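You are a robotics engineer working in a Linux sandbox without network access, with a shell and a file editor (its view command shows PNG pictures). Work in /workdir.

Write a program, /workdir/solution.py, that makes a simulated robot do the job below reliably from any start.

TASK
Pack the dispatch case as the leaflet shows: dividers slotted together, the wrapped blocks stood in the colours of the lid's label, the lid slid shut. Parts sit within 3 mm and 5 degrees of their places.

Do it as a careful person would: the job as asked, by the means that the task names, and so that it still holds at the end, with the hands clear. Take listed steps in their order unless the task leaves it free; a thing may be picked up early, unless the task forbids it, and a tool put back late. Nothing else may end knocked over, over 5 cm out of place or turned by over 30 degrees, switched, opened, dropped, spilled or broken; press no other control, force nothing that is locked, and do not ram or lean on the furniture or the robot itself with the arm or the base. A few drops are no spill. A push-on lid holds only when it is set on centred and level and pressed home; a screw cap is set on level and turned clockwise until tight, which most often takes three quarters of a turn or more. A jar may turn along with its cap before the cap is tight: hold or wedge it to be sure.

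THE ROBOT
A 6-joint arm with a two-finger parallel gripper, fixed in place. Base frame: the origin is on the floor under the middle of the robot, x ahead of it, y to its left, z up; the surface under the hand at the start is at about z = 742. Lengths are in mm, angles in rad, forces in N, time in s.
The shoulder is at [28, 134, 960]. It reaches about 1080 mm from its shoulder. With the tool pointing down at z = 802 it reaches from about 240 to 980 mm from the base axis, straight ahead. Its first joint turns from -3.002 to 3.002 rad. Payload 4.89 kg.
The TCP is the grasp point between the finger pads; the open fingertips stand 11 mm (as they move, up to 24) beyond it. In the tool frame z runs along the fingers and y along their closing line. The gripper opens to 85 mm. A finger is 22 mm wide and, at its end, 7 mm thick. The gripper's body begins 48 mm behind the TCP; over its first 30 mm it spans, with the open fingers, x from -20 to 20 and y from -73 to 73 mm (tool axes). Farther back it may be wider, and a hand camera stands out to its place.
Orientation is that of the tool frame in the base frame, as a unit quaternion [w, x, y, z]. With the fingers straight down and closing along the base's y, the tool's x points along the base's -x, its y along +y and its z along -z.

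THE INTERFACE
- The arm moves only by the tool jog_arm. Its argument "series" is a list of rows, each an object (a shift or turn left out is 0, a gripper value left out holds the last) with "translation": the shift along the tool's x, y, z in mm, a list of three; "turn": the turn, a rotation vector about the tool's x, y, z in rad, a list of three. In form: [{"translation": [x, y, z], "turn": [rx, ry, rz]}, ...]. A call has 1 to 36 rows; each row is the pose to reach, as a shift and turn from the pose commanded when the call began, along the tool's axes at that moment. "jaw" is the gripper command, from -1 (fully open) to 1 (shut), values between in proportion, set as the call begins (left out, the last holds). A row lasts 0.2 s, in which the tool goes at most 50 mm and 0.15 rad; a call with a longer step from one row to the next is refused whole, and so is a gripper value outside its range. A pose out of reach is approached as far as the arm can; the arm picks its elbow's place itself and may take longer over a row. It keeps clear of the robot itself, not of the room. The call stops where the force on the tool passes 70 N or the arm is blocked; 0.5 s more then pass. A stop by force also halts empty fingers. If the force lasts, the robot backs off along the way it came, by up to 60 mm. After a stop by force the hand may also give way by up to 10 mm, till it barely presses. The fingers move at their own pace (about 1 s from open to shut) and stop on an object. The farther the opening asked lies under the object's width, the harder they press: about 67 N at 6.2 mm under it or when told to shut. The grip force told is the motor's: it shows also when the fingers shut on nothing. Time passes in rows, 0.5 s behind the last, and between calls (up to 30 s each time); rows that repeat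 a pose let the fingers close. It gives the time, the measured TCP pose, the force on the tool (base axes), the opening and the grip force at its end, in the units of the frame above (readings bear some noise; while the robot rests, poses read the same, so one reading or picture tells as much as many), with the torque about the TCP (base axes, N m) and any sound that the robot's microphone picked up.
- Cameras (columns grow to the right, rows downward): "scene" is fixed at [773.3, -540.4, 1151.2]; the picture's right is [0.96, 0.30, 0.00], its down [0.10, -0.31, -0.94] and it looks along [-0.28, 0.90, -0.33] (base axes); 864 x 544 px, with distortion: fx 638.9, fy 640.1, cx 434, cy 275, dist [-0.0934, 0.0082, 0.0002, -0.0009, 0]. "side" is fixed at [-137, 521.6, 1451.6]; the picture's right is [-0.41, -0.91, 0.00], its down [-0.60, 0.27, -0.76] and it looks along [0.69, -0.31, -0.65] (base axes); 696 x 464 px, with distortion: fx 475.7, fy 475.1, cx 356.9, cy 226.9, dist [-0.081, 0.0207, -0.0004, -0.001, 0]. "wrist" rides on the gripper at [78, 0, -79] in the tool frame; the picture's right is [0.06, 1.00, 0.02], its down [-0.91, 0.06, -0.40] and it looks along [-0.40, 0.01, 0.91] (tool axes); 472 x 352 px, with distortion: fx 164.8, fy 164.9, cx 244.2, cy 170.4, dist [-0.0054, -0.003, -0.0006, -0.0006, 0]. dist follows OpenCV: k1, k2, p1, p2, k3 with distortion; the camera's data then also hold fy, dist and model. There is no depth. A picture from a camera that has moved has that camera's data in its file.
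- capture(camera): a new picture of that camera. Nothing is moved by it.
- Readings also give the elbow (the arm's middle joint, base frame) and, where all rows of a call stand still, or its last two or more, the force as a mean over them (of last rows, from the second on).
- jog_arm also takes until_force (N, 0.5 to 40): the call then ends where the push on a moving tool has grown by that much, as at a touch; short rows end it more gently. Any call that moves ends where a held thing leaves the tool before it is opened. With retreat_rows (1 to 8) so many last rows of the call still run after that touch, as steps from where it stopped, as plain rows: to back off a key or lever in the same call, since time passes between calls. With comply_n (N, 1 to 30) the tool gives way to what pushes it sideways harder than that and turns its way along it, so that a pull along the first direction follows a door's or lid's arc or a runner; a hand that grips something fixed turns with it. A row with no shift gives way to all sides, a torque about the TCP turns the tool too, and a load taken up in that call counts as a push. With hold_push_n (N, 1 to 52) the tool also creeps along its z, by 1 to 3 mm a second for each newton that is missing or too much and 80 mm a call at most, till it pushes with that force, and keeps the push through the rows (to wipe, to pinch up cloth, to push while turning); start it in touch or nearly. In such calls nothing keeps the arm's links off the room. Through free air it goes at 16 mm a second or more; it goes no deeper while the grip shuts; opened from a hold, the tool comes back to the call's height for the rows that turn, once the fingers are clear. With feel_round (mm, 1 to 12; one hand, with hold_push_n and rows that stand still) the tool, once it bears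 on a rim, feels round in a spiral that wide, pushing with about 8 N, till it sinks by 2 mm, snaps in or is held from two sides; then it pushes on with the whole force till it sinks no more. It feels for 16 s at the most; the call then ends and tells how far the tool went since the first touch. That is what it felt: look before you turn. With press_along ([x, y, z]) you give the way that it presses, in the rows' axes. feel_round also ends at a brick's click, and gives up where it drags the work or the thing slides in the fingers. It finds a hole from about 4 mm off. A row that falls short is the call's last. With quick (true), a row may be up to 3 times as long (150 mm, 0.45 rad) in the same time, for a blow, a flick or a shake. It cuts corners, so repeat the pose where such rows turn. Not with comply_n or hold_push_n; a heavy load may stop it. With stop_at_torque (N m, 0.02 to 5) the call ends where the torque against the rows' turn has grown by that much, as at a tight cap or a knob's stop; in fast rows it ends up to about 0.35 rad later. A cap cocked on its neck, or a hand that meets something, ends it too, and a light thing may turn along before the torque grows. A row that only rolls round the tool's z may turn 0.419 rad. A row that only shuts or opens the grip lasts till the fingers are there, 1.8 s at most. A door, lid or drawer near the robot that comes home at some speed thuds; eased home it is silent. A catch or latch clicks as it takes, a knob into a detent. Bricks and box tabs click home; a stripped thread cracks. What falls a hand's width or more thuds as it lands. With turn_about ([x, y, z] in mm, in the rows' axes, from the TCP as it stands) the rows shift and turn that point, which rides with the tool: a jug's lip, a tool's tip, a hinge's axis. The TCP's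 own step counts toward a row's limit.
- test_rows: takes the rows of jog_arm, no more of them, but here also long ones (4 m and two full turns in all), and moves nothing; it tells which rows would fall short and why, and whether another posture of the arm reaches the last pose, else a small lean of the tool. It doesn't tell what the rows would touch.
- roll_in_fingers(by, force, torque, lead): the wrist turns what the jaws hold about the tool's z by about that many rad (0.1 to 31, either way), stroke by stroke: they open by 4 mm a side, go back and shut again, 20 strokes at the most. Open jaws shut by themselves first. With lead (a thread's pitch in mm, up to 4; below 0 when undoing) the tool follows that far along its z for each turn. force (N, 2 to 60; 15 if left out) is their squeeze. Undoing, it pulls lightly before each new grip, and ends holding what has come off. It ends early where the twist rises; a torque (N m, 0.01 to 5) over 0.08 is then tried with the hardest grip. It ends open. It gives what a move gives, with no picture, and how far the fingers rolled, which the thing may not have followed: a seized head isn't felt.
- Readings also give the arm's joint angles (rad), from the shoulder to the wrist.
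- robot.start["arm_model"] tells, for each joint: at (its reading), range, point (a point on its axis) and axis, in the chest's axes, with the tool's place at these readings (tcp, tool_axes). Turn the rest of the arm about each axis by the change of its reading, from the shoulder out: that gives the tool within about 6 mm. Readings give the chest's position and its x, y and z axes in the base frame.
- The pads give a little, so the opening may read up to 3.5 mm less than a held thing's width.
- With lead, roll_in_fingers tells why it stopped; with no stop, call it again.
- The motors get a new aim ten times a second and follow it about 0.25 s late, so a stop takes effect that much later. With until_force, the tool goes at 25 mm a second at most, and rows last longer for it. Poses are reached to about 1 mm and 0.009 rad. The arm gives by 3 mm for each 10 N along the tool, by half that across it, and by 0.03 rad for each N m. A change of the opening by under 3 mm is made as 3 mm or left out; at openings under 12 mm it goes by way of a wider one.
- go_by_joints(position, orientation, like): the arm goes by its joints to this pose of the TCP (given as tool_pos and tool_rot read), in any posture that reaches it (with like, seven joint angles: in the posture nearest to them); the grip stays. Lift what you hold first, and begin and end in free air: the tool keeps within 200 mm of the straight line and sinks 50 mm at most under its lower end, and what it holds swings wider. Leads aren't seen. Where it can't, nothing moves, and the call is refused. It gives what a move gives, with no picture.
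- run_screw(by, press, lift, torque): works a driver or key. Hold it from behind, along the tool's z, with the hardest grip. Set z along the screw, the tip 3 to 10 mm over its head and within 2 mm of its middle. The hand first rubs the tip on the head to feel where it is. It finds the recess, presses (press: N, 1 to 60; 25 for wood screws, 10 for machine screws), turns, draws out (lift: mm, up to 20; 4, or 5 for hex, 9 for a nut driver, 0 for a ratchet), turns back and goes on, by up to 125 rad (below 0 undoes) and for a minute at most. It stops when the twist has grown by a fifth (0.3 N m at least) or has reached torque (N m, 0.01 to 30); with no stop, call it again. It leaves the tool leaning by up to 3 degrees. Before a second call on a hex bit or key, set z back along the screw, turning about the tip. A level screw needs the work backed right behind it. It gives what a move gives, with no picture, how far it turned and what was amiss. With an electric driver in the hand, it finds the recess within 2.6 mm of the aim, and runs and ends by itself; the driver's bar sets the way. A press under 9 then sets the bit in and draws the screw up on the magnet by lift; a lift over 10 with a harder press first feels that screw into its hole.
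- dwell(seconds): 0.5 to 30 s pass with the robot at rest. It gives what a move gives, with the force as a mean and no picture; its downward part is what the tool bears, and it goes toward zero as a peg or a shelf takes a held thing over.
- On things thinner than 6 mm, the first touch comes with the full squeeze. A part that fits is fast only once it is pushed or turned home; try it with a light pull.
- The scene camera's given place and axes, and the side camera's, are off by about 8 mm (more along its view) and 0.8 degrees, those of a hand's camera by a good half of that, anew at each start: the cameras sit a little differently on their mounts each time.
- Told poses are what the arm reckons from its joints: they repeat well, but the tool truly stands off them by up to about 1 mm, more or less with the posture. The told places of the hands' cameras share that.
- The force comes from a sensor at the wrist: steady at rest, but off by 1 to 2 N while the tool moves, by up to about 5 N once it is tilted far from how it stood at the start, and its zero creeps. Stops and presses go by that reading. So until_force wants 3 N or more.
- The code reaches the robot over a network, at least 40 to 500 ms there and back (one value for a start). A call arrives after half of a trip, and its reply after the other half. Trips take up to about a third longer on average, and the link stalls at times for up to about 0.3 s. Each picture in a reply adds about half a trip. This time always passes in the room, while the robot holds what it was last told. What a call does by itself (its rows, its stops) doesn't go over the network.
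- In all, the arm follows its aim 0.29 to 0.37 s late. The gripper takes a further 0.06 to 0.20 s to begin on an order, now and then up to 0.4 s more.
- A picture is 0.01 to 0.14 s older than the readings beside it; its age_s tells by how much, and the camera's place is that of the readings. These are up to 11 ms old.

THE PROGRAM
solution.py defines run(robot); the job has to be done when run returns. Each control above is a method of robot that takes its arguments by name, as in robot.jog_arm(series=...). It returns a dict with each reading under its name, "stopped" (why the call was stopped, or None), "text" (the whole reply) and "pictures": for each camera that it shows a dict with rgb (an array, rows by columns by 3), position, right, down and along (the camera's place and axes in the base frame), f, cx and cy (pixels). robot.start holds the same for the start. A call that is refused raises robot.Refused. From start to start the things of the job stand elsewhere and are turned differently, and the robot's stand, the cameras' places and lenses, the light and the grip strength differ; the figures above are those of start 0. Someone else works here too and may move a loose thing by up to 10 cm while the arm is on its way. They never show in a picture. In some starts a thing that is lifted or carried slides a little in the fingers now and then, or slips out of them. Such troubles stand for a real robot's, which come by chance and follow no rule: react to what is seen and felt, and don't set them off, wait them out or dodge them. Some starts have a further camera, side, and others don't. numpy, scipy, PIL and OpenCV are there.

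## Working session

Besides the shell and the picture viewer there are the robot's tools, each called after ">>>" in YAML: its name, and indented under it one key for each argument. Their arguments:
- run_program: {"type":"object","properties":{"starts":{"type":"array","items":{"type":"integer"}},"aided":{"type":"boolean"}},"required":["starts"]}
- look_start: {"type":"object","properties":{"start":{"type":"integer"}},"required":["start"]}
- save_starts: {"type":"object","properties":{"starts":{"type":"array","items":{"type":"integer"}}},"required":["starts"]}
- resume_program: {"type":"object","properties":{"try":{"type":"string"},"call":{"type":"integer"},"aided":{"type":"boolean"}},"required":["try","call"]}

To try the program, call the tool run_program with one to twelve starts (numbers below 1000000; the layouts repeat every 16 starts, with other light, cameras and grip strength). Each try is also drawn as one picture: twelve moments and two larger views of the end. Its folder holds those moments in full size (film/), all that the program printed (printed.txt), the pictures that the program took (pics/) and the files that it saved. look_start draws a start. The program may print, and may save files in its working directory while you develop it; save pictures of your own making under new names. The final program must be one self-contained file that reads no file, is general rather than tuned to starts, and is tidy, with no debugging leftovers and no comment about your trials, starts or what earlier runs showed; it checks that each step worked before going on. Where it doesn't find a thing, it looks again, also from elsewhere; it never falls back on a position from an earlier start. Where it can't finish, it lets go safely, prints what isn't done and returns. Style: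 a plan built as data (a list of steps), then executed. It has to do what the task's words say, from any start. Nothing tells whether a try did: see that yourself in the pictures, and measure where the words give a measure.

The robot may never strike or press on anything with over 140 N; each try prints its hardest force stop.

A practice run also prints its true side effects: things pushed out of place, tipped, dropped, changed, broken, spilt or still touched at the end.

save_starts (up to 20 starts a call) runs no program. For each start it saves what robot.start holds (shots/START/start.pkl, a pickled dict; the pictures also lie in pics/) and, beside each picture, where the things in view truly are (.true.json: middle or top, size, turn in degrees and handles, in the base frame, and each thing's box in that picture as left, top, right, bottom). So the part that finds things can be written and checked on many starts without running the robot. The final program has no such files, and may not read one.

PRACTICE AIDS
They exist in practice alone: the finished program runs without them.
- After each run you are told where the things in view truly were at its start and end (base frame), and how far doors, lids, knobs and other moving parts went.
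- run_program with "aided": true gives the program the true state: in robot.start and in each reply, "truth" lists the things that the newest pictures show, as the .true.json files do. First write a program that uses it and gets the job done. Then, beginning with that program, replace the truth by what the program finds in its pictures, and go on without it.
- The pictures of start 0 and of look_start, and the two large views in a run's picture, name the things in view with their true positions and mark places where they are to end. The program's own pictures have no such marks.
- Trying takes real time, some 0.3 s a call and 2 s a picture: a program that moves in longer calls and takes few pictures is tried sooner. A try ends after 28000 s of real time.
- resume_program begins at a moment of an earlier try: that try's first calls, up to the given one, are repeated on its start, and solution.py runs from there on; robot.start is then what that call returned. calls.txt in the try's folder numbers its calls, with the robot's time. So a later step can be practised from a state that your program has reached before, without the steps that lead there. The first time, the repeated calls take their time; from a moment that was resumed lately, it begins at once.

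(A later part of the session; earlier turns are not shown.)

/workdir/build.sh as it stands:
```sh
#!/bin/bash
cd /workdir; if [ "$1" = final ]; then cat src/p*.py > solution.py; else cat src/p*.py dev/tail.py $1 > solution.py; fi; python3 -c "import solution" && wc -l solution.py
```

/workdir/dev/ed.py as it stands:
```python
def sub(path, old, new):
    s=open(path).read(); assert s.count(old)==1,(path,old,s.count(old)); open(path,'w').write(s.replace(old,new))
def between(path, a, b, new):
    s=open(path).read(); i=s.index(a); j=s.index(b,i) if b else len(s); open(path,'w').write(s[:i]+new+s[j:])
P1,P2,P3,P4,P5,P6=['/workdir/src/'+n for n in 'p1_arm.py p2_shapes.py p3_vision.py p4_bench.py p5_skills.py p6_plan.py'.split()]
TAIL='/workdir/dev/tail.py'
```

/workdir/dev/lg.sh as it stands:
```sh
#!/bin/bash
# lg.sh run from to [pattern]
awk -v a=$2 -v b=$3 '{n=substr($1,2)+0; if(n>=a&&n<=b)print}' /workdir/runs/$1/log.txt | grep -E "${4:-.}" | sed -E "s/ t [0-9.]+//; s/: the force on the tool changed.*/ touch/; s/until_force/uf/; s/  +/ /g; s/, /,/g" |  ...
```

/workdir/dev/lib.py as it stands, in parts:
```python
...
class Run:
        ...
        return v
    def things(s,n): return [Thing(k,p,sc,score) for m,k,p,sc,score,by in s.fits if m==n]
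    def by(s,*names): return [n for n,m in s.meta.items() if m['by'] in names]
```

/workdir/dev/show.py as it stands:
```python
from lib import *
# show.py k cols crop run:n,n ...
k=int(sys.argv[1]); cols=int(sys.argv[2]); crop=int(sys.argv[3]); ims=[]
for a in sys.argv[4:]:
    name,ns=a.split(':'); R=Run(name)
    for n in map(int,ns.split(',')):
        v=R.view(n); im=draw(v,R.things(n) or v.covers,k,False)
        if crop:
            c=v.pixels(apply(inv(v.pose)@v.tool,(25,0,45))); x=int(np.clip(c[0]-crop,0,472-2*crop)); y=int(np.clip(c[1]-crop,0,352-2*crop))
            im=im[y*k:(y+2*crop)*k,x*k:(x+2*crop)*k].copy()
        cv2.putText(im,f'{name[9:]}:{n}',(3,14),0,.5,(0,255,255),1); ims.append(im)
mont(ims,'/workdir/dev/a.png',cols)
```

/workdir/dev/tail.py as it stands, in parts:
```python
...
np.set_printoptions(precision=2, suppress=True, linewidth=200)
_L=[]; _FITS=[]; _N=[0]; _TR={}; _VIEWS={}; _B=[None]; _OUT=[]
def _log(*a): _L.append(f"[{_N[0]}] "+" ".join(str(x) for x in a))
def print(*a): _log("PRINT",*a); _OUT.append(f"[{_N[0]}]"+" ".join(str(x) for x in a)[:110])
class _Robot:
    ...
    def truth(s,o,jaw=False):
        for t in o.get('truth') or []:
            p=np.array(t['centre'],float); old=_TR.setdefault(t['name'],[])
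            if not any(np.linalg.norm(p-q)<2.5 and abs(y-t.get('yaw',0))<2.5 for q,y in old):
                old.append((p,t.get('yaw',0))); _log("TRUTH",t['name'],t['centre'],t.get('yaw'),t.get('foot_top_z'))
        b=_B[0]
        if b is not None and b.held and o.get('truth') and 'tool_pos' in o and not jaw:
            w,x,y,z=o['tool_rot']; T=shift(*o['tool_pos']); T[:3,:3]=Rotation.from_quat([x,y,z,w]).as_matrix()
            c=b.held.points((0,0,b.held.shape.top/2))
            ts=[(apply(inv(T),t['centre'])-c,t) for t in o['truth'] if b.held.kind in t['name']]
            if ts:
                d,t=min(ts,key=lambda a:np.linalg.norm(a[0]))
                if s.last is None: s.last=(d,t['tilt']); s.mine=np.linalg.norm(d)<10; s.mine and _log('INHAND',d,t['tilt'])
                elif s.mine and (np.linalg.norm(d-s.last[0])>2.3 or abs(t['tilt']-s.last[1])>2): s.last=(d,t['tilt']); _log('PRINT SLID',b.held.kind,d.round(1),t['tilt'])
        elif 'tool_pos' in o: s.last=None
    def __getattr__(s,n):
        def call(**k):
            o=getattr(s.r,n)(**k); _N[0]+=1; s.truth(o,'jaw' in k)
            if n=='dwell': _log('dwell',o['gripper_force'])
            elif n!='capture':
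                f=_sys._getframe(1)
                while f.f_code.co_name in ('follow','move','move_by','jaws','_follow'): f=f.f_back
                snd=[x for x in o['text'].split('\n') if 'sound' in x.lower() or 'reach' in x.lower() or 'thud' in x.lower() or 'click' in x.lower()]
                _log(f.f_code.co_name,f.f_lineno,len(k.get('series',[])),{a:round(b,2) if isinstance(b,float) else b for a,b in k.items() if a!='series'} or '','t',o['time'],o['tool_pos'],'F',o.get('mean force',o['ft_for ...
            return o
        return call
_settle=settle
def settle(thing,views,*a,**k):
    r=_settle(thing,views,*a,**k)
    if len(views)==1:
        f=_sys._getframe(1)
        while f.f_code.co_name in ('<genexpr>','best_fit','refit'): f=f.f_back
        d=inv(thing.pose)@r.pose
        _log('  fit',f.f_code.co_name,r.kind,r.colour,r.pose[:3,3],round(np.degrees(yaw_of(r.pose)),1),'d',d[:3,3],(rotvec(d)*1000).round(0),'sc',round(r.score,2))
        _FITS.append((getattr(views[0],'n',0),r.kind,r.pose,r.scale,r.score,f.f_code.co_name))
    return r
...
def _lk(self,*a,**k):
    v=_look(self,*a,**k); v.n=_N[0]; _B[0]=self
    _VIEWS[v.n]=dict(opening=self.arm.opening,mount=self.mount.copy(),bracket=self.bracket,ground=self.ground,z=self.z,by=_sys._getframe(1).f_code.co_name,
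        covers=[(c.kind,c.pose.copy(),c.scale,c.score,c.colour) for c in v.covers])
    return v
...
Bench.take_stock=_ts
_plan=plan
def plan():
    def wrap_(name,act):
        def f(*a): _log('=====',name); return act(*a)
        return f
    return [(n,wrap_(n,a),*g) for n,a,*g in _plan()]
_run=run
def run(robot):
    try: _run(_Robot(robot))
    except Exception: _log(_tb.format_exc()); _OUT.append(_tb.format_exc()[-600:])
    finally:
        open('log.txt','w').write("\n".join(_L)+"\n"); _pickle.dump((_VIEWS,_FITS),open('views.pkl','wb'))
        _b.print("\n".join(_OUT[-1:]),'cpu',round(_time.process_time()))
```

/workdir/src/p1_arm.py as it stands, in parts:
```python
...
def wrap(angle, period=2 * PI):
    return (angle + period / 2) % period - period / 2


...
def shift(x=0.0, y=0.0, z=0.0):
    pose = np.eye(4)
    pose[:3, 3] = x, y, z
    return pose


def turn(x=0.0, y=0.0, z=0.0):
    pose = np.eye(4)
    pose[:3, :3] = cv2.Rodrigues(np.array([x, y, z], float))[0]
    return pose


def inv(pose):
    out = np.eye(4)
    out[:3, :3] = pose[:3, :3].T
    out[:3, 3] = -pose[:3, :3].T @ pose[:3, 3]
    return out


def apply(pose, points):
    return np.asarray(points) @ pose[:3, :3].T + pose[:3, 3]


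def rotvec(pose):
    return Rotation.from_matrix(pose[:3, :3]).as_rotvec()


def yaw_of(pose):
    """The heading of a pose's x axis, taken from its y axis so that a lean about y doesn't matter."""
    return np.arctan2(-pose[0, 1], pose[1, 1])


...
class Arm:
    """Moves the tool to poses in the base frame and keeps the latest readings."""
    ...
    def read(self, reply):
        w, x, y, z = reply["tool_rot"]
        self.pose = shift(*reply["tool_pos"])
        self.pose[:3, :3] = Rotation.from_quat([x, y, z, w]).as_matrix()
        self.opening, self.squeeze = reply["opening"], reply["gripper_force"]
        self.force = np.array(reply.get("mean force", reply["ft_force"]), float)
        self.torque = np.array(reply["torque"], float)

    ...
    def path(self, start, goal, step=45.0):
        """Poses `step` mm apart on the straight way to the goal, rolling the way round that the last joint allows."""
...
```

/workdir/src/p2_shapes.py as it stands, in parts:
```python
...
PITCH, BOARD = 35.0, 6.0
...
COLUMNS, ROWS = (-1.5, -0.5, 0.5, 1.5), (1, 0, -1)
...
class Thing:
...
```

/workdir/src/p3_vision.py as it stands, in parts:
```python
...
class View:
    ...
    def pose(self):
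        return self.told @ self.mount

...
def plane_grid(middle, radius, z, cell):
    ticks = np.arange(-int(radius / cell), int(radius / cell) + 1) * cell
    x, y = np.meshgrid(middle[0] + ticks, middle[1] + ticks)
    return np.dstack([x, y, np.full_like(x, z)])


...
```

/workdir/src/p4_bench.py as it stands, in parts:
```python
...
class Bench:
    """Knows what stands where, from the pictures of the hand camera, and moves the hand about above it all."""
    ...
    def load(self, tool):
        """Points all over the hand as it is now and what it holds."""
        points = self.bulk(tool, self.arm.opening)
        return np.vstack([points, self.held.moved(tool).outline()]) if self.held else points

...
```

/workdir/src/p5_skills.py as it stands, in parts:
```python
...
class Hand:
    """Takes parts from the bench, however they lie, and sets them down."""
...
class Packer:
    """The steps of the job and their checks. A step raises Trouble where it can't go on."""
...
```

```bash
        lid.pose, grip = twin.pose, hand.upright_grip("lid", yaw)
        hand.inspect(lid, grip)
        hand.grasp(lid, grip)
        if not entered:
            hand.lift()
        return entered

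    def lid_gap(self):
        """How far the held lid still has to go."""
        view = self.bench.look()
        self.bench.check_case(view)
        return (inv(self.bench.case.pose @ self.lid_places()[1]) @ view.tool @ self.hand.check_held(view).pose)[0, 3]

    def enter_lid(self):
        bench, arm = self.bench, self.arm
        entry, shut = self.lid_places()
        bench.travel(bench.case.pose @ shift(z=30) @ entry @ inv(bench.held.pose))
        for z in (0, 0.8, -0.8, 1.6, -1.6):
            self.line_up(shift(z=z) @ entry)
            start, entered = arm.aim, False
            try:
                arm.move_by(-12 * bench.case.pose[:3, 0], step=1.5, rest=1, until_force=4)
                entered = self.lid_gap() < entry[0, 3] - shut[0, 3] - 10
            finally:
                if not entered:
                    arm.move(start, step=5, rest=1)
            if entered:
                return
        raise Trouble("the lid doesn't go into its grooves")

    def slide_lid(self):
        bench, arm = self.bench, self.arm
        if bench.held and not self.lid_has_room():
            self.hand.set_down()
        if not bench.held:
            self.make_room()
        if bench.held or not self.take_lid():
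            self.enter_lid()
        try:
            for _ in range(7):
                gap = self.lid_gap()
                _log("lid gap", gap)
                if gap < 1:
                    break
                stroke, step = (min(gap - 4, 50), 5) if gap > 8 else (gap + 0.7, 1)
                arm.move_by(-stroke * bench.case.pose[:3, 0], step=step, rest=1, until_force=5)
        finally:
            self.hand.let_go(wider=4)
            arm.move_by(40 * UP, step=10)

    def lid_is_shut(self):
        bench = self.bench
        view = bench.look_from(bench.case.xy, CRUISE)
        bench.check_case(view)
        shut = bench.model("lid").moved(bench.case.pose @ self.lid_places()[1])
        seen = settle(shut, [view], (5, 2, 2, 0.02, 0.02, 0.03, 0))
        print("lid", (inv(shut.pose) @ seen.pose)[:3, 3].round(1), round(seen.score, 2))
        return seen.score > 0.6 and np.abs((inv(shut.pose) @ seen.pose)[:3, 3]).max() < 2.2

    # ---- when something has gone wrong

    def get_clear(self):
        """Lifts the hand clear, and notes a part that is no longer in it."""
        bench = self.bench
        bench.rise()
        if bench.held and not self.hand.holding():
            bench.missing.add(bench.held.kind)
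            self.hand.let_go()

    def recover(self, attempt):
        """Looks at everything afresh. A held part is set down, to be taken anew, unless it is the first mishap.

        Returns whether the hand came away empty from the case, so that the step may be done after all.
        """
        bench = self.bench
        self.get_clear()
        if bench.heights is None:
            return False
        left_in_case = not bench.held and np.linalg.norm(self.arm.pose[:2, 3] - bench.case.xy) < CASE_X
        bench.survey(wide=attempt % 2 == 0)
        if bench.held and (attempt > 1 or self.hand.grip.lean or bench.held.kind == "block"):
            self.hand.set_down()
        return left_in_case

    def give_up(self):
        with suppress(Trouble):
            self.get_clear()
            if self.bench.held:
                self.hand.set_down()
                self.bench.rise()
''')
sub(P5,'''        bench.case.pose = bench.case.pose @ level_part(inv(bench.case.pose) @ self.arm.pose @ inv(grip.pose))
''','''        bench.case.pose = goal
''')
sub(P5,'bench.case.xy, 60)','bench.case.xy, 150)')
sub(P1,'from dataclasses','from contextlib import suppress\nfrom dataclasses')
sub(P1,'combinations, product','combinations, groupby, product')
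sub(P4,'        self.case, self.loose = None, []\n','        self.case, self.heights, self.loose = None, None, []\n')
open(P6,'w').write('''

# ---------------------------------------------------------------- the job

ATTEMPTS = 6


def plan():
    """The leaflet's steps in its order, each as (name, action, check, their arguments)."""
    divider, block = (Packer.slot_divider, Packer.divider_is_seated), (Packer.stand_block, Packer.block_is_in)
    steps = [("find the parts and read the label", Packer.look_round, Packer.rim_is_felt, ())]
    steps += [(f"slot in long divider {n}", *divider, ("long", 0, y * PITCH, 0)) for n, y in enumerate((0.5, -0.5), 1)]
    steps += [(f"slot in short divider {n}", *divider, ("short", x * PITCH, 0, PI / 2)) for n, x in enumerate((-1, 0, 1), 1)]
    steps += [(f"stand block {n} of row {m}", *block, (column, row))
              for m, row in enumerate(ROWS, 1) for n, column in enumerate(COLUMNS, 1)]
    return steps + [("slide the lid shut", Packer.slide_lid, Packer.lid_is_shut, ())]


def carry_out(packer, name, action, check, arguments):
    """Does a step and checks it; after a mishap, takes stock and tries again. Returns whether it is done."""
    for attempt in range(ATTEMPTS):
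        try:
            if attempt and packer.recover(attempt) and check(packer, *arguments):
                return True
            action(packer, *arguments)
            if check(packer, *arguments):
                return True
            print(f"{name}: the check failed")
        except Trouble as trouble:
            print(f"{name}: {trouble}")
    return False


def run(robot):
    packer, steps = Packer(robot), plan()
    for index, step in enumerate(steps):
        if not carry_out(packer, *step):
            packer.give_up()
            print("Not done:", "; ".join(name for name, *_ in steps[index:]))
            return
    print("The case is packed and shut.")
''')
between(P5,'    def get_ready(self):','    # ---- bringing a part to its place','''    def look_round(self):
        self.bench.get_bearings()

    def rim_is_felt(self):
        """Feels whether the case's rim is where the pictures put it, and takes up the small error that is left."""
        error = self.touch(WALL / 2 - CASE_X, 0, RIM, QUARTERS, 8, 5)
        if abs(error) < 10:
            self.bench.raise_by(error)
        return abs(error) < 10

''')
E
cd .. && ./build.sh && python3 - <<'E'
import pickle
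s=pickle.load(open('/workdir/shots/0/start.pkl','rb')) if __import__('os').path.exists('/workdir/shots/0/start.pkl') else None
import solution as S, numpy as np
class R: start=s
a=S.Arm(R); rng=np.random.default_rng(0); worst=0
for i in range(300):
    P=[S.pointing_down(*rng.uniform((400,-200,800),(700,600,950)),rng.uniform(-3.14,3.14),rng.uniform(-.95,.95))@S.turn(z=rng.uniform(-3,3)) for _ in range(2)]
    if not a.reaches(*P): continue
    ps=[P[0]]+a.path(*P); r=[a.posture(p)[0] for p in ps]
    assert np.allclose(ps[-1],P[1],atol=1e-6)
    st=max(np.linalg.norm(S.rotvec(S.inv(x)@y)) for x,y in zip(ps,ps[1:]))
    if np.abs(np.diff(r)).max()>1 or st>0.1495 or np.abs(r).max()>3.0: print(i,np.abs(np.diff(r)).max(),st,np.abs(r).max())
print('ok',len(S.hand_points(30)))
E
cat start0/pics/000_scene.true.json | head -c 900
```

```text
1649 solution.py
ok 1095cat: start0/pics/000_scene.true.json: No such file or directory
```

```bash
cd /workdir/dev && python3 - <<'E'
from ed import *
sub(TAIL,"_B=[None]; _OUT=[]","_B=[None]; _OUT=[]; _STATES={}; _TRUTHS={}")
sub(TAIL,"        b=_B[0]\n","        b=_B[0]\n        if o.get('truth'): _TRUTHS[_N[0]]=o['truth']\n")
sub(TAIL,"        def f(*a): _log('=====',name); return act(*a)","""        def f(*a):
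            _log('=====',name); p=a[0]
            _STATES.setdefault(name,(_N[0],_pickle.dumps(_flat({k:v for k,v in p.bench.__dict__.items() if k not in('robot','arm','grid')}|{'shoulder':p.arm.shoulder,'aim':p.arm.aim,'gridmid':None if p.bench.grid is None else p.bench.grid[124,124]}))))
            return act(*a)""")
sub(TAIL,"_plan=plan\n","""def _flat(x):
    if isinstance(x,Thing): return ('THING',dict(x.__dict__))
    if isinstance(x,list): return [_flat(y) for y in x]
    if isinstance(x,dict): return {k:_flat(v) for k,v in x.items()}
    return x
_plan=plan
""")
sub(TAIL,"_pickle.dump((_VIEWS,_FITS),open('views.pkl','wb'))","_pickle.dump((_VIEWS,_FITS),open('views.pkl','wb')); _pickle.dump((_STATES,_TRUTHS),open('states.pkl','wb'))")
sub(TAIL,"c.score,c.colour) for c in v.covers","c.score,c.colour,c.fallen) for c in v.covers")
between(TAIL,"    if len(views)==1:","    return r\n_look","""    f=_sys._getframe(1)
    while f.f_code.co_name in ('<genexpr>','<listcomp>','best_fit','refit'): f=f.f_back
    if len(views)<=4 and f.f_code.co_name not in('find_lid',):
        d=inv(thing.pose)@r.pose
        _log('  fit',f.f_code.co_name,r.kind,r.colour,r.pose[:3,3],round(np.degrees(yaw_of(r.pose)),1),'d',d[:3,3],(rotvec(d)*1000).round(0),'sc',round(r.score,2))
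        for v in views: _FITS.append((getattr(v,'n',0),r.kind,r.pose,r.scale,r.score,f.f_code.co_name,r.colour,r.fallen))
""")
sub(TAIL,"_log('PRINT SLID',","_log('SLID',")
sub('lib.py',"return [Thing(k,p,sc,score) for m,k,p,sc,score,by in s.fits if m==n]","return [Thing(k,p,sc,score,*r) for m,k,p,sc,score,by,*r in s.fits if m==n]")
E
cat > mkresume.py <<'E'
# mkresume.py RUN "step name" [last step name] -> dev/resume.py ; prints call
import sys,pickle,base64,zlib
S,_=pickle.load(open(f'/workdir/runs/{sys.argv[1]}/states.pkl','rb'))
name=[k for k in S if sys.argv[2] in k][0]; n,blob=S[name]; count=int(sys.argv[3]) if len(sys.argv)>3 else 99
open('/workdir/dev/resume.py','w').write(f'''
import base64 as _b64, zlib as _zl
def _unflat(x):
    if isinstance(x,tuple) and x and x[0]=='THING': return Thing(**x[1])
    if isinstance(x,list): return [_unflat(y) for y in x]
    if isinstance(x,dict): return {{k:_unflat(v) for k,v in x.items()}}
    return x
def _init(self,robot):
    d=_unflat(_pickle.loads(_zl.decompress(_b64.b64decode({base64.b64encode(zlib.compress(blob))!r}))))
    a=self.arm=Arm.__new__(Arm); a.robot=robot; a.shoulder=d.pop('shoulder'); a.aim=d.pop('aim'); a.read(robot.dwell(seconds=0.5))
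    b=self.bench=Bench.__new__(Bench); g=d.pop('gridmid'); b.__dict__.update(d); b.robot=robot; b.arm=a; b.grid=plane_grid(g[:2],620,g[2],5)
    self.hand=Hand(b); self.seen_in_cell=False
Packer.__init__=_init
_plan2=plan
def plan():
    s=_plan2(); i=[x[0] for x in s].index({name!r}); return s[i:i+{count}]
''')
print(name,n)
E
cat > evalu.py <<'E'
# true offsets of packed parts (aided runs)
from lib import *
for d in sorted(sum((glob.glob(f'/workdir/runs/{a}*') for a in sys.argv[1:]),[])):
    S,T=pickle.load(open(d+'/states.pkl','rb'))
    if not T: continue
    sc=pickle.loads(list(S.values())[-1][1])['scale']; last={}
    for n in sorted(T):
        c=[t for t in T[n] if t['name']=='dispatch case']
        if not c: continue
        C=shift(*c[0]['centre'])@turn(z=np.radians(c[0]['yaw']))
        for t in T[n]:
            p=apply(inv(C),t['centre'])
            if t is c[0] or abs(p[0])>70 or abs(p[1])>55 or p[2]>10: continue
            q=p[:2]/PITCH/sc; cell=np.round(q*2)/2
            last[tuple(cell+0.)]=(t['name'],np.linalg.norm(q-cell)*PITCH*sc,abs(wrap(t['yaw']-c[0]['yaw'],90)),t['tilt'],p[2])
    B=[v for v in last.values() if 'block' in v[0]]; D=[v for v in last.values() if 'divider' in v[0]]
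    pat=' '.join(''.join(last.get((c,r+0.),('-',))[0][0] for c in COLUMNS) for r in ROWS)
    f=lambda X:[round(float(max([x[k] for x in X],default=0)),1) for k in (1,2,3,4)]
    print(os.path.basename(d),pat,'blocks',len(B),f(B),'div',len(D),f(D))
E
cat > sum.sh <<'E'
#!/bin/bash
for d in /workdir/runs/$1*; do echo -n "$(basename $d): "; grep -E "PRINT|Error" $d/log.txt | grep -vE "proud -?0|wiggle" | sed 's/ PRINT//' | cut -c1-${2:-110} | tr '\n' ';'; echo " wiggles $(grep -c 'PRINT wiggle' $d/log.txt)"; done
E
cd .. && ./build.sh
```

```text
1658 solution.py
```

>>> run_program:
  starts: [35,37,6,8]
  aided: true

```text
start 35: the program ran to its end; ended at 1916 s after 969 calls; force stops 0; side effects: none; picture: runs/022_start35/film.png
truly, at the start (base frame, mm): dispatch case middle [339.0, 756.0, 788.0], turned 22.0 degrees; long divider middle [135.0, 749.0, 767.0], turned -4.0 degrees; long divider middle [128.0, 642.0, 767.0], turned -4.0 degrees; short divider middle [137.0, 785.0, 767.0], turned -4.0 degrees; short divider middle [123.0, 679.0, 767.0], turned -4.0 degrees; short divider middle [133.0, 713.0, 767.0], turned -4.0 degrees; copper wrapped block middle [722.0, 542.0, 776.0], turned 81.0 degrees; silver wrapped block middle [481.0, 841.0, 776.0], turned -128.0 degrees; dark wrapped block middle [461.0, 544.0, 776.0], turned 86.0 degrees; silver wrapped block middle [521.0, 611.0, 776.0], turned 176.0 degrees; dark wrapped block middle [645.0, 631.0, 776.0], turned -26.0 degrees; copper wrapped block middle [597.0, 663.0, 776.0], turned 153.0 degrees; copper wrapped block middle [603.0, 517.0, 776.0], turned -172.0 degrees; dark wrapped block middle [741.0, 744.0, 776.0], turned 139.0 degrees; silver wrapped block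 middle [594.0, 593.0, 776.0], turned 53.0 degrees; dark wrapped block middle [579.0, 754.0, 776.0], turned -160.0 degrees
truly, at the end (base frame, mm): dispatch case middle [339.0, 755.0, 788.0], turned 22.0 degrees; long divider middle [345.0, 739.0, 771.0], turned 22.0 degrees; long divider middle [332.0, 771.0, 771.0], turned 22.0 degrees; short divider middle [305.0, 742.0, 771.0], turned 112.0 degrees; short divider middle [338.0, 755.0, 771.0], turned 112.0 degrees; short divider middle [372.0, 768.0, 771.0], turned 112.0 degrees; copper wrapped block middle [322.0, 748.0, 784.0], turned 112.0 degrees; silver wrapped block middle [369.0, 729.0, 784.0], turned -68.0 degrees; dark wrapped block middle [289.0, 734.0, 784.0], turned 22.0 degrees; silver wrapped block middle [375.0, 809.0, 784.0], turned -158.0 degrees; dark wrapped block middle [343.0, 793.0, 784.0], turned 22.0 degrees; copper wrapped block middle [275.0, 767.0, 784.0], turned 112.0 degrees; copper wrapped block middle [603.0, 517.0, 776.0], turned -172.0 degrees; dark wrapped block middle [336.0, 716.0, 784.0], turned -158.0 degrees; silver wrapped block middle [309.0, 782.0, 784.0], turned 111.0 degrees; dark wrapped block middle [390.0, 775.0, 784.0], turned -158.0 degrees
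[969]Not done: stand block 4 of row 3; slide the lid shut cpu 160

start 37: the program ran to its end; ended at 1493 s after 833 calls; force stops 0; side effects: none; picture: runs/022_start37/film.png
truly, at the start (base frame, mm): dispatch case middle [316.0, 716.0, 783.0], turned 18.0 degrees; long divider middle [134.0, 733.0, 763.0], turned -3.0 degrees; long divider middle [136.0, 767.0, 763.0], turned -3.0 degrees; short divider middle [116.0, 611.0, 759.0], turned -2.0 degrees; short divider middle [131.0, 666.0, 763.0], turned -3.0 degrees; short divider middle [133.0, 699.0, 763.0], turned -3.0 degrees; copper wrapped block middle [638.0, 787.0, 771.0], turned -96.0 degrees; silver wrapped block middle [738.0, 660.0, 771.0], turned 72.0 degrees; dark wrapped block middle [723.0, 499.0, 771.0], turned -80.0 degrees; silver wrapped block middle [494.0, 670.0, 771.0], turned 143.0 degrees; dark wrapped block middle [588.0, 578.0, 771.0], turned -171.0 degrees; copper wrapped block middle [429.0, 762.0, 771.0], turned -94.0 degrees; copper wrapped block middle [577.0, 658.0, 771.0], turned -126.0 degrees; dark wrapped block middle [709.0, 730.0, 771.0], turned -10.0 degrees; silver wrapped block middle [688.0, 628.0, 771.0], turned 178.0 degrees; dark wrapped block middle [561.0, 742.0, 771.0], turned -61.0 degrees
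truly, at the end (base frame, mm): dispatch case middle [315.0, 718.0, 783.0], turned 18.0 degrees; long divider middle [320.0, 702.0, 767.0], turned 18.0 degrees; long divider middle [309.0, 735.0, 767.0], turned 18.0 degrees; short divider middle [283.0, 708.0, 767.0], turned 108.0 degrees; short divider middle [315.0, 718.0, 767.0], turned 108.0 degrees; short divider middle [347.0, 728.0, 767.0], turned 108.0 degrees; copper wrapped block middle [332.0, 723.0, 779.0], turned -162.0 degrees; silver wrapped block middle [341.0, 691.0, 779.0], turned 108.0 degrees; dark wrapped block middle [362.0, 733.0, 779.0], turned -162.0 degrees; silver wrapped block middle [288.0, 745.0, 779.0], turned -162.0 degrees; dark wrapped block middle [265.0, 702.0, 779.0], turned 108.0 degrees; copper wrapped block middle [298.0, 713.0, 779.0], turned -71.0 degrees; copper wrapped block middle [255.0, 735.0, 779.0], turned -72.0 degrees; dark wrapped block middle [309.0, 680.0, 779.0], turned 18.0 degrees; silver wrapped block middle [352.0, 766.0, 779.0], turned -72.0 degrees; dark wrapped block middle [321.0, 756.0, 779.0], turned 19.0 degrees
[833]The case is packed and shut. cpu 73

start 6: the program ran to its end; ended at 666 s after 260 calls; force stops 0; side effects: none; picture: runs/022_start6/film.png
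truly, at the start (base frame, mm): dispatch case middle [277.0, 640.0, 787.0], turned 101.0 degrees; long divider middle [0.0, 510.0, 767.0], turned 1.0 degrees; long divider middle [-1.0, 578.0, 767.0], turned -179.0 degrees; short divider middle [-2.0, 612.0, 767.0], turned 1.0 degrees; short divider middle [-1.0, 544.0, 767.0], turned 1.0 degrees; short divider middle [-2.0, 646.0, 767.0], turned -179.0 degrees; copper wrapped block middle [501.0, 424.0, 775.0], turned 103.0 degrees; silver wrapped block middle [156.0, 555.0, 775.0], turned 23.0 degrees; dark wrapped block middle [576.0, 600.0, 775.0], turned 39.0 degrees; silver wrapped block middle [549.0, 723.0, 775.0], turned -103.0 degrees; dark wrapped block middle [425.0, 399.0, 775.0], turned -25.0 degrees; copper wrapped block middle [353.0, 526.0, 775.0], turned 116.0 degrees; copper wrapped block middle [437.0, 485.0, 775.0], turned 142.0 degrees; dark wrapped block middle [512.0, 490.0, 775.0], turned -128.0 degrees; silver wrapped block middle [84.0, 608.0, 775.0], turned 138.0 degrees; dark wrapped block middle [455.0, 573.0, 775.0], turned 159.0 degrees
truly, at the end (base frame, mm): dispatch case middle [277.0, 640.0, 787.0], turned 101.0 degrees; long divider middle [-61.0, 729.0, 761.0], turned -93.0 degrees; long divider middle [260.0, 638.0, 771.0], turned -79.0 degrees; short divider middle [-2.0, 612.0, 767.0], turned 1.0 degrees; short divider middle [122.0, 701.0, 763.0], turned 90.0 degrees; short divider middle [421.0, 711.0, 763.0], turned -135.0 degrees; copper wrapped block middle [501.0, 424.0, 775.0], turned 103.0 degrees; silver wrapped block middle [156.0, 555.0, 775.0], turned 23.0 degrees; dark wrapped block middle [576.0, 600.0, 775.0], turned 39.0 degrees; silver wrapped block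 middle [549.0, 723.0, 775.0], turned -103.0 degrees; dark wrapped block middle [425.0, 399.0, 775.0], turned -25.0 degrees; copper wrapped block middle [353.0, 526.0, 775.0], turned 116.0 degrees; copper wrapped block middle [437.0, 485.0, 775.0], turned 142.0 degrees; dark wrapped block middle [512.0, 490.0, 775.0], turned -128.0 degrees; silver wrapped block middle [84.0, 608.0, 775.0], turned 138.0 degrees; dark wrapped block middle [455.0, 573.0, 775.0], turned 159.0 degrees
[260]Not done: slot in long divider 2; slot in short divider 1; slot in short divider 2; slot in short divider 3; s cpu 212

start 8: the program ran to its end; ended at 1628 s after 813 calls; force stops 0; side effects: none; picture: runs/022_start8/film.png
truly, at the start (base frame, mm): dispatch case middle [575.0, 199.0, 776.0], turned -79.0 degrees; long divider middle [577.0, 419.0, 756.0], turned -88.0 degrees; long divider middle [613.0, 420.0, 756.0], turned -88.0 degrees; short divider middle [469.0, 415.0, 756.0], turned -88.0 degrees; short divider middle [505.0, 416.0, 756.0], turned -88.0 degrees; short divider middle [541.0, 418.0, 756.0], turned -88.0 degrees; copper wrapped block middle [556.0, -70.0, 765.0], turned 5.0 degrees; silver wrapped block middle [602.0, 23.0, 765.0], turned -61.0 degrees; dark wrapped block middle [652.0, 53.0, 765.0], turned 88.0 degrees; silver wrapped block middle [505.0, -88.0, 765.0], turned -123.0 degrees; dark wrapped block middle [444.0, 1.0, 765.0], turned -84.0 degrees; copper wrapped block middle [461.0, 47.0, 765.0], turned -2.0 degrees; copper wrapped block middle [696.0, -78.0, 765.0], turned 142.0 degrees; dark wrapped block middle [533.0, 23.0, 765.0], turned -87.0 degrees; silver wrapped block middle [408.0, -60.0, 765.0],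 turned -39.0 degrees; dark wrapped block middle [392.0, -204.0, 765.0], turned -35.0 degrees
truly, at the end (base frame, mm): dispatch case middle [575.0, 199.0, 776.0], turned -78.0 degrees; long divider middle [558.0, 196.0, 760.0], turned 102.0 degrees; long divider middle [593.0, 203.0, 760.0], turned 102.0 degrees; short divider middle [567.0, 234.0, 760.0], turned -168.0 degrees; short divider middle [576.0, 199.0, 760.0], turned -168.0 degrees; short divider middle [583.0, 164.0, 760.0], turned -169.0 degrees; copper wrapped block middle [572.0, 217.0, 772.0], turned 12.0 degrees; silver wrapped block middle [623.0, 155.0, 772.0], turned -79.0 degrees; dark wrapped block middle [615.0, 188.0, 772.0], turned 102.0 degrees; silver wrapped block middle [608.0, 225.0, 772.0], turned -78.0 degrees; dark wrapped block middle [586.0, 145.0, 772.0], turned -78.0 degrees; copper wrapped block middle [552.0, 139.0, 772.0], turned 12.0 degrees; copper wrapped block middle [602.0, 259.0, 772.0], turned -168.0 degrees; dark wrapped block middle [564.0, 252.0, 772.0], turned 102.0 degrees; silver wrapped block middle [543.0, 173.0, 772.0], turned 11.0 degrees; dark wrapped block middle [537.0, 209.0, 772.0], turned 102.0 degrees
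[813]Not done: slide the lid shut cpu 252
```

```bash
cd /workdir && dev/sum.sh 022 90; cd dev; python3 evalu.py 022; cd ..; dev/lg.sh 022_start6 60 130 'seen|STOCK|=====|set_down|\]      (long|short|case|leaf)' 150 | head -50
```

```text
022_start35: [390] stand block 3 of row 2: no such part is to be seen;[748] stand block 4 of row 3: no such part is to be seen;[799] stand block 4 of row 3: no such part is to be seen;[833] stand block 4 of row 3: no such part is to be seen;[884] stand block 4 of row 3: no such part is to be seen;[918] stand block 4 of row 3: no such part is to be seen;[968] stand block 4 of row 3: no such part is to be seen;[969] Not done: stand block 4 of row 3; slide the lid shut; wiggles 1
022_start37: [145] slot in short divider 3: the part has slipped out of the fingers;[833] lid [ 0.6  0.1 -0.4] 0.97;[833] The case is packed and shut.; wiggles 8
022_start6: [46] slot in long divider 1: the arm was stopped on its way;[118] slot in long divider 2: the part has slipped out of the fingers;[165] slot in long divider 2: the part is not where it was;[183] slot in long divider 2: no such part is to be seen;[223] slot in long divider 2: the hand can't get at the part;[242] slot in long divider 2: the hand can't get at the part;[260] slot in long divider 2: the hand can't get at the part;[260] Not done: slot in long divider 2; slot in short divider 1; slot in short divider 2; ; wiggles 0
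022_start8: [630] slide the lid shut: the case is not where it was;[651] lid [ 1.7 -1.1 -0.1] 0.46;[669] slide the lid shut: there is no room for the lid;[705] slide the lid shut: there is no room for the lid;[741] slide the lid shut: there is no room for the lid;[777] slide the lid shut: there is no room for the lid;[813] slide the lid shut: there is no room for the lid;[813] Not done: slide the lid shut; wiggles 1
022_start35 csds dc-d -ds- blocks 9 [2.2, 1.0, 0.0, -4.0] div 5 [1.0, 0.0, 0.0, -17.0]
022_start37 csds dccd -ds- blocks 10 [1.7, 1.0, 0.0, -4.0] div 5 [1.1, 0.0, 0.0, -16.0]
022_start6 ---- ---- ---- blocks 0 [0.0, 0.0, 0.0, 0.0] div 1 [1.3, 0.0, 0.0, -16.0]
022_start8 csds dc-d -dsc blocks 10 [3.0, 1.0, 0.0, -4.0] div 5 [1.0, 1.0, 0.0, -16.0]
[73] STOCK 36.6 z 746.9 scale 0.975 mount [ 1.76 1.51 -3.63] [0.08 0.54 1.32]
[73] case [278.22 640.65 746.86] 101.1 1.0 0.86
[73] leaflet [137.81 783.77 746.86] -2.7 1.0 0.89
[73] long cream [ 0.89 507.52 762. ] -176.0 0.06 0.9
[73] long cream [ -0.53 579.13 750.48] 0.8 1.0 0.48
[73] short brown [ -1.27 647.21 750.09] 0.7 1.0 0.62
[73] short brown [ -1.43 613.23 749.98] 0.7 1.0 0.53
[73] short brown [ -0.66 545.1 749.93] 0.9 1.0 0.42
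[73] ===== slot in long divider 1
[77] seen long [0.01 0.03 0.37] 0.94
[96] ===== slot in long divider 2
[100] seen short [-0.26 -0.12 0.37] 0.81
[107] set_down 1175 1 [123.4,700.6,852.3] F [0.4,0.2,0.9] T [-0.02,0.04,0.02] op 5.6 69.5 
[108] set_down 1176 19 {'uf': 4} [123.2,700.4,790.6] F [0.0,-0.5,3.4] T [0.12,0.01,0.01] op 5.6 69.4 
[110] set_down 1180 5 [123.4,700.3,829.3] F [0.2,-0.1,0.2] T [0.02,0.02,-0.01] op 18.9 0.1 
[114] seen long [ 0.25 -0.02 0.26] 0.79
```

```bash
cd /workdir && dev/lg.sh 022_start6 43 47 . 170; dev/lg.sh 022_start6 48 73 'TRUTH|find_fallen' 170; dev/lg.sh 022_start6 111 119 . 170;  dev/lg.sh 022_start6 120 260 'TRUTH long|find_fallen|inspect long|check_held long|set_down|grasp|close_on|lift|let_go|\]      long' 170 | head -50
```

```text
[43] grasp 1124 6 {'uf': 6} [-0.1,511.8,795.6] F [0.6,0.6,0.8] T [-0.09,0.08,0.0] op 21.9 0.1 
[44] close_on 1112 1 {'jaw': 1.0} [-0.1,511.7,795.5] F [0.38,0.42,0.55] T [-0.11,0.06,-0.01] op 5.6 70.1 
[45] TRUTH long divider [0.0,511.0,787.0] 1.0 [771.0,803.0]
[45] INHAND [ 0.26 -0.36 -0.44] 1
[45] lift 1135 3 [0.0,511.3,815.3] F [0.7,0.3,0.1] T [-0.03,0.08,-0.02] op 5.6 70.6 
[46] TRUTH long divider [0.0,523.0,763.0] 1.0 [760.0,766.0]
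[46] SLID long [ 17.1 5.4 131.1] 90
[46] travel 796 23 [17.6,520.3,922.8] F [0.7,-0.4,0.4] T [0.06,0.09,0.0] op 0.0 57.6 stopped in row 7: the held thing left the tool; the commanded pose is now the measure
[46] PRINT slot in long divider 1: the arm was stopped on its way
[47] let_go 1143 1 {'jaw': 0.69} [17.7,520.3,922.9] F [0.29,-0.13,0.36] T [0.01,0.03,-0.01] op 12.8 0.0 
[73] fit find_fallen long [ 0.89 507.52 762. ] -176.0 d [ 0.22 -0.64 -0.02] [-41. -0. 1.] sc 0.9
[73] fit find_fallen long [ 0.42 539.63 764.42] 3.2 d [ 0.21 -1.15 0.03] [-44. 0. -0.] sc 0.67
[73] fit find_fallen long [ 0.68 510.43 749.78] -179.2 d [0.37 0. 2.9 ] [-0. -0. -0.] sc 0.48
[111] travel 796 17 {'jaw': -0.13} [-63.2,522.7,839.7] F [-0.6,1.9,0.0] T [-0.21,-0.09,-0.2] op 47.9 0.0 
[113] travel 796 22 {'jaw': -0.13} [-63.4,523.0,839.6] F [-0.5,1.3,0.1] T [-0.16,-0.05,-0.14] op 47.9 0.2 
[114] fit inspect long cream [ 0.63 507.78 762. ] -175.8 d [ 0.25 -0.02 0.26] [0. 2. 0.] sc 0.79
[114] seen long [ 0.25 -0.02 0.26] 0.79
[115] grasp 1124 4 [-63.4,523.3,809.0] F [-0.8,0.9,0.0] T [-0.11,-0.12,-0.1] op 47.9 0.2 
[116] grasp 1124 6 {'uf': 6} [-63.8,522.3,785.2] F [-0.9,1.2,-0.5] T [-0.15,-0.16,-0.15] op 47.9 0.0 
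[117] close_on 1112 1 {'jaw': 0.31} [-63.4,523.3,785.2] F [-0.71,1.49,-0.07] T [-0.17,-0.06,-0.17] op 32.5 16.9 
[118] TRUTH long divider [0.0,523.0,780.0] 0.0 [774.0,786.0]
[118] INHAND [-1.81 1.92 1.23] 90
[118] lift 1135 3 [-63.7,522.5,804.6] F [-0.9,1.1,-0.7] T [-0.12,-0.17,-0.15] op 32.0 0.8 
[118] PRINT slot in long divider 2: the part has slipped out of the fingers
[119] TRUTH long divider [-2.0,525.0,763.0] 1.0 [760.0,766.0]
[119] SLID long [-46.3 3.8 42.9] 90
[119] rise 781 5 [-63.7,522.4,848.5] F [-0.4,1.0,-0.6] T [-0.12,-0.14,-0.14] op 29.2 0.1 stopped in row 2: the held thing left the tool; the commanded pose is now the mea
[121] let_go 1143 1 {'jaw': 0.15} [-63.5,522.4,922.6] F [-0.91,1.1,-0.45] T [-0.09,-0.18,-0.12] op 36.4 0.0 
[147] fit find_fallen long [ -1.45 509.52 762.54] -174.3 d [ 0.14 -0.69 0.02] [-19. 0. -5.] sc 0.92
[147] fit find_fallen long [ -1.98 541.74 763.54] 2.0 d [ 0.14 -0.36 -0.09] [-17. -1. 6.] sc 0.68
[147] fit find_fallen long [ -1.6 511.87 749.78] -179.1 d [0.26 0. 2.37] [-0. -1. -0.] sc 0.41
[147] long cream [ -1.45 509.52 762.54] -174.3 0.02 0.92
[151] fit inspect long cream [ -1.69 509.31 762.54] -174.3 d [ 0.24 0. -0.21] [0. 1. 0.] sc 0.81
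[152] grasp 1124 4 [-65.2,523.8,809.0] F [-0.8,1.1,-1.2] T [-0.13,-0.22,-0.11] op 48.5 0.1 
[153] grasp 1124 6 {'uf': 6} [-65.1,524.0,785.3] F [-0.9,0.9,-0.5] T [-0.11,-0.16,-0.09] op 48.5 0.2 
[154] close_on 1112 1 {'jaw': 0.31} [-65.2,524.1,785.4] F [-0.74,1.25,-0.19] T [-0.13,-0.19,-0.13] op 32.0 14.8 
[155] TRUTH long divider [-2.0,524.0,783.0] 1.0 [780.0,786.0]
[155] lift 1135 3 [-65.0,523.7,804.9] F [-0.2,0.3,-1.4] T [-0.05,-0.16,-0.07] op 32.0 13.7 
[156] TRUTH long divider [-57.0,731.0,880.0] 95.0 [811.0,949.0]
[157] fit check_held long cream [-72.48 732.68 880.82] 179.8 d [-0.35 -1.3 -0.24] [ 0. 0. -8.] sc 0.84
[158] TRUTH long divider [-57.0,728.0,877.0] 72.0 [808.0,946.0]
[158] set_down 1175 1 [-56.5,706.0,940.8] F [-0.7,2.3,1.5] T [-0.42,-0.09,-0.12] op 32.0 14.1 
[159] TRUTH long divider [-57.0,729.0,816.0] 74.0 [747.0,885.0]
[159] set_down 1176 19 {'uf': 4} [-56.1,706.7,879.7] F [0.1,2.4,2.3] T [-0.39,-0.03,-0.05] op 32.0 14.8 stopped in row 19 touch
[160] TRUTH long divider [-58.0,782.0,795.0] -90.0 [747.0,844.0]
[160] let_go 1143 1 {'jaw': 0.01} [-56.1,706.7,879.8] F [-0.12,1.99,1.95] T [-0.41,-0.05,-0.08] op 42.3 0.0 
[161] TRUTH long divider [-60.0,753.0,777.0] -93.0 [747.0,807.0]
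[161] set_down 1180 5 [-56.2,706.9,919.6] F [-0.1,1.7,0.6] T [-0.25,-0.04,-0.08] op 42.3 0.2 
[162] TRUTH long divider [-61.0,729.0,761.0] -93.0 [747.0,774.0]
[165] fit inspect long cream [-70.82 734.44 815.75] 168.4 d [ 0. -3.78 2.08] [-203. 0. -0.] sc 0.15
[209] fit find_fallen long [-76.44 731.33 759.94] 175.5 d [-0.22 -0.47 0.13] [-8. -0. 2.] sc 0.9
[209] fit find_fallen long [-44.28 729.65 760.26] -3.5 d [-0.44 0.03 -0.18] [-5. 1. -6.] sc 0.65
[209] fit find_fallen long [-74.44 732.28 749.78] 85.5 d [0.87 0. 2.09] [ 0. -33. -0.] sc 0.51
[209] long cream [-76.44 731.33 759.94] 175.5 0.01 0.9
[214] grasp 1124 4 [-1.6,647.0,818.2] F [0.3,0.0,-0.4] T [0.0,0.05,0.01] op 22.4 0.0 
[215] grasp 1124 6 {'uf': 6} [-1.8,647.1,793.9] F [0.5,-0.6,0.6] T [0.09,0.08,0.01] op 22.4 0.1 
[216] close_on 1112 1 {'jaw': 1.0} [-1.8,647.1,793.8] F [0.42,-0.44,0.96] T [0.11,0.09,0.0] op 5.6 69.6 
[217] lift 1135 3 [-1.9,647.2,814.3] F [0.0,0.0,-0.5] T [0.01,-0.01,-0.02] op 5.6 69.5 
[220] set_down 1175 1 [422.4,711.2,849.9] F [0.7,-0.4,0.5] T [0.05,0.11,0.0] op 5.6 69.5 
[221] set_down 1176 19 {'uf': 4} [422.7,711.0,790.1] F [0.4,-1.2,1.0] T [0.21,0.04,0.0] op 5.6 70.2 stopped in row 19 touch
[222] let_go 1143 1 {'jaw': 0.55} [422.8,711.0,790.0] F [0.03,-0.46,0.86] T [0.05,0.06,0.0] op 18.9 0.0 
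[223] set_down 1180 5 [422.7,711.0,830.1] F [-0.2,0.4,0.7] T [-0.04,-0.03,-0.02] op 18.9 0.0 
[242] long cream [-76.71 731.83 759.94] 175.5 0.01 0.81
[260] long cream [-76.71 731.79 759.94] 175.5 0.01 0.77
```

```bash
cd /workdir/dev && python3 show.py 2 3 130 022_start6:151,157,163,165,205,209; python3 - <<'E'
import pickle
S,T=pickle.load(open('/workdir/runs/022_start6/states.pkl','rb'))
for n in (155,156,158,159,160,161,162,165,209):
    for t in T[n]:
        if t['name']=='long divider' and t['centre'][0]<100: print(n,{k:v for k,v in t.items() if k not in('name','box','boxes')})
E
```

```text
155 {'centre': [-2.0, 524.0, 783.0], 'size': [138.0, 6.0, 32.0], 'yaw': 1.0, 'tilt': 90, 'foot_top_z': [780.0, 786.0]}
156 {'centre': [-57.0, 731.0, 880.0], 'size': [138.0, 6.0, 32.0], 'yaw': 95.0, 'tilt': 90, 'foot_top_z': [811.0, 949.0]}
158 {'centre': [-57.0, 728.0, 877.0], 'size': [138.0, 6.0, 32.0], 'yaw': 72.0, 'tilt': 90, 'foot_top_z': [808.0, 946.0]}
159 {'centre': [-57.0, 729.0, 816.0], 'size': [138.0, 6.0, 32.0], 'yaw': 74.0, 'tilt': 90, 'foot_top_z': [747.0, 885.0]}
160 {'centre': [-58.0, 782.0, 795.0], 'size': [138.0, 6.0, 32.0], 'yaw': -90.0, 'tilt': 83, 'foot_top_z': [747.0, 844.0]}
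161 {'centre': [-60.0, 753.0, 777.0], 'size': [138.0, 6.0, 32.0], 'yaw': -93.0, 'tilt': 90, 'foot_top_z': [747.0, 807.0]}
162 {'centre': [-61.0, 729.0, 761.0], 'size': [138.0, 6.0, 32.0], 'yaw': -93.0, 'tilt': 90, 'foot_top_z': [747.0, 774.0]}
165 {'centre': [-61.0, 729.0, 761.0], 'size': [138.0, 6.0, 32.0], 'yaw': -93.0, 'tilt': 90, 'foot_top_z': [747.0, 774.0]}
209 {'centre': [-61.0, 729.0, 761.0], 'size': [138.0, 6.0, 32.0], 'yaw': -93.0, 'tilt': 90, 'foot_top_z': [747.0, 774.0]}
```

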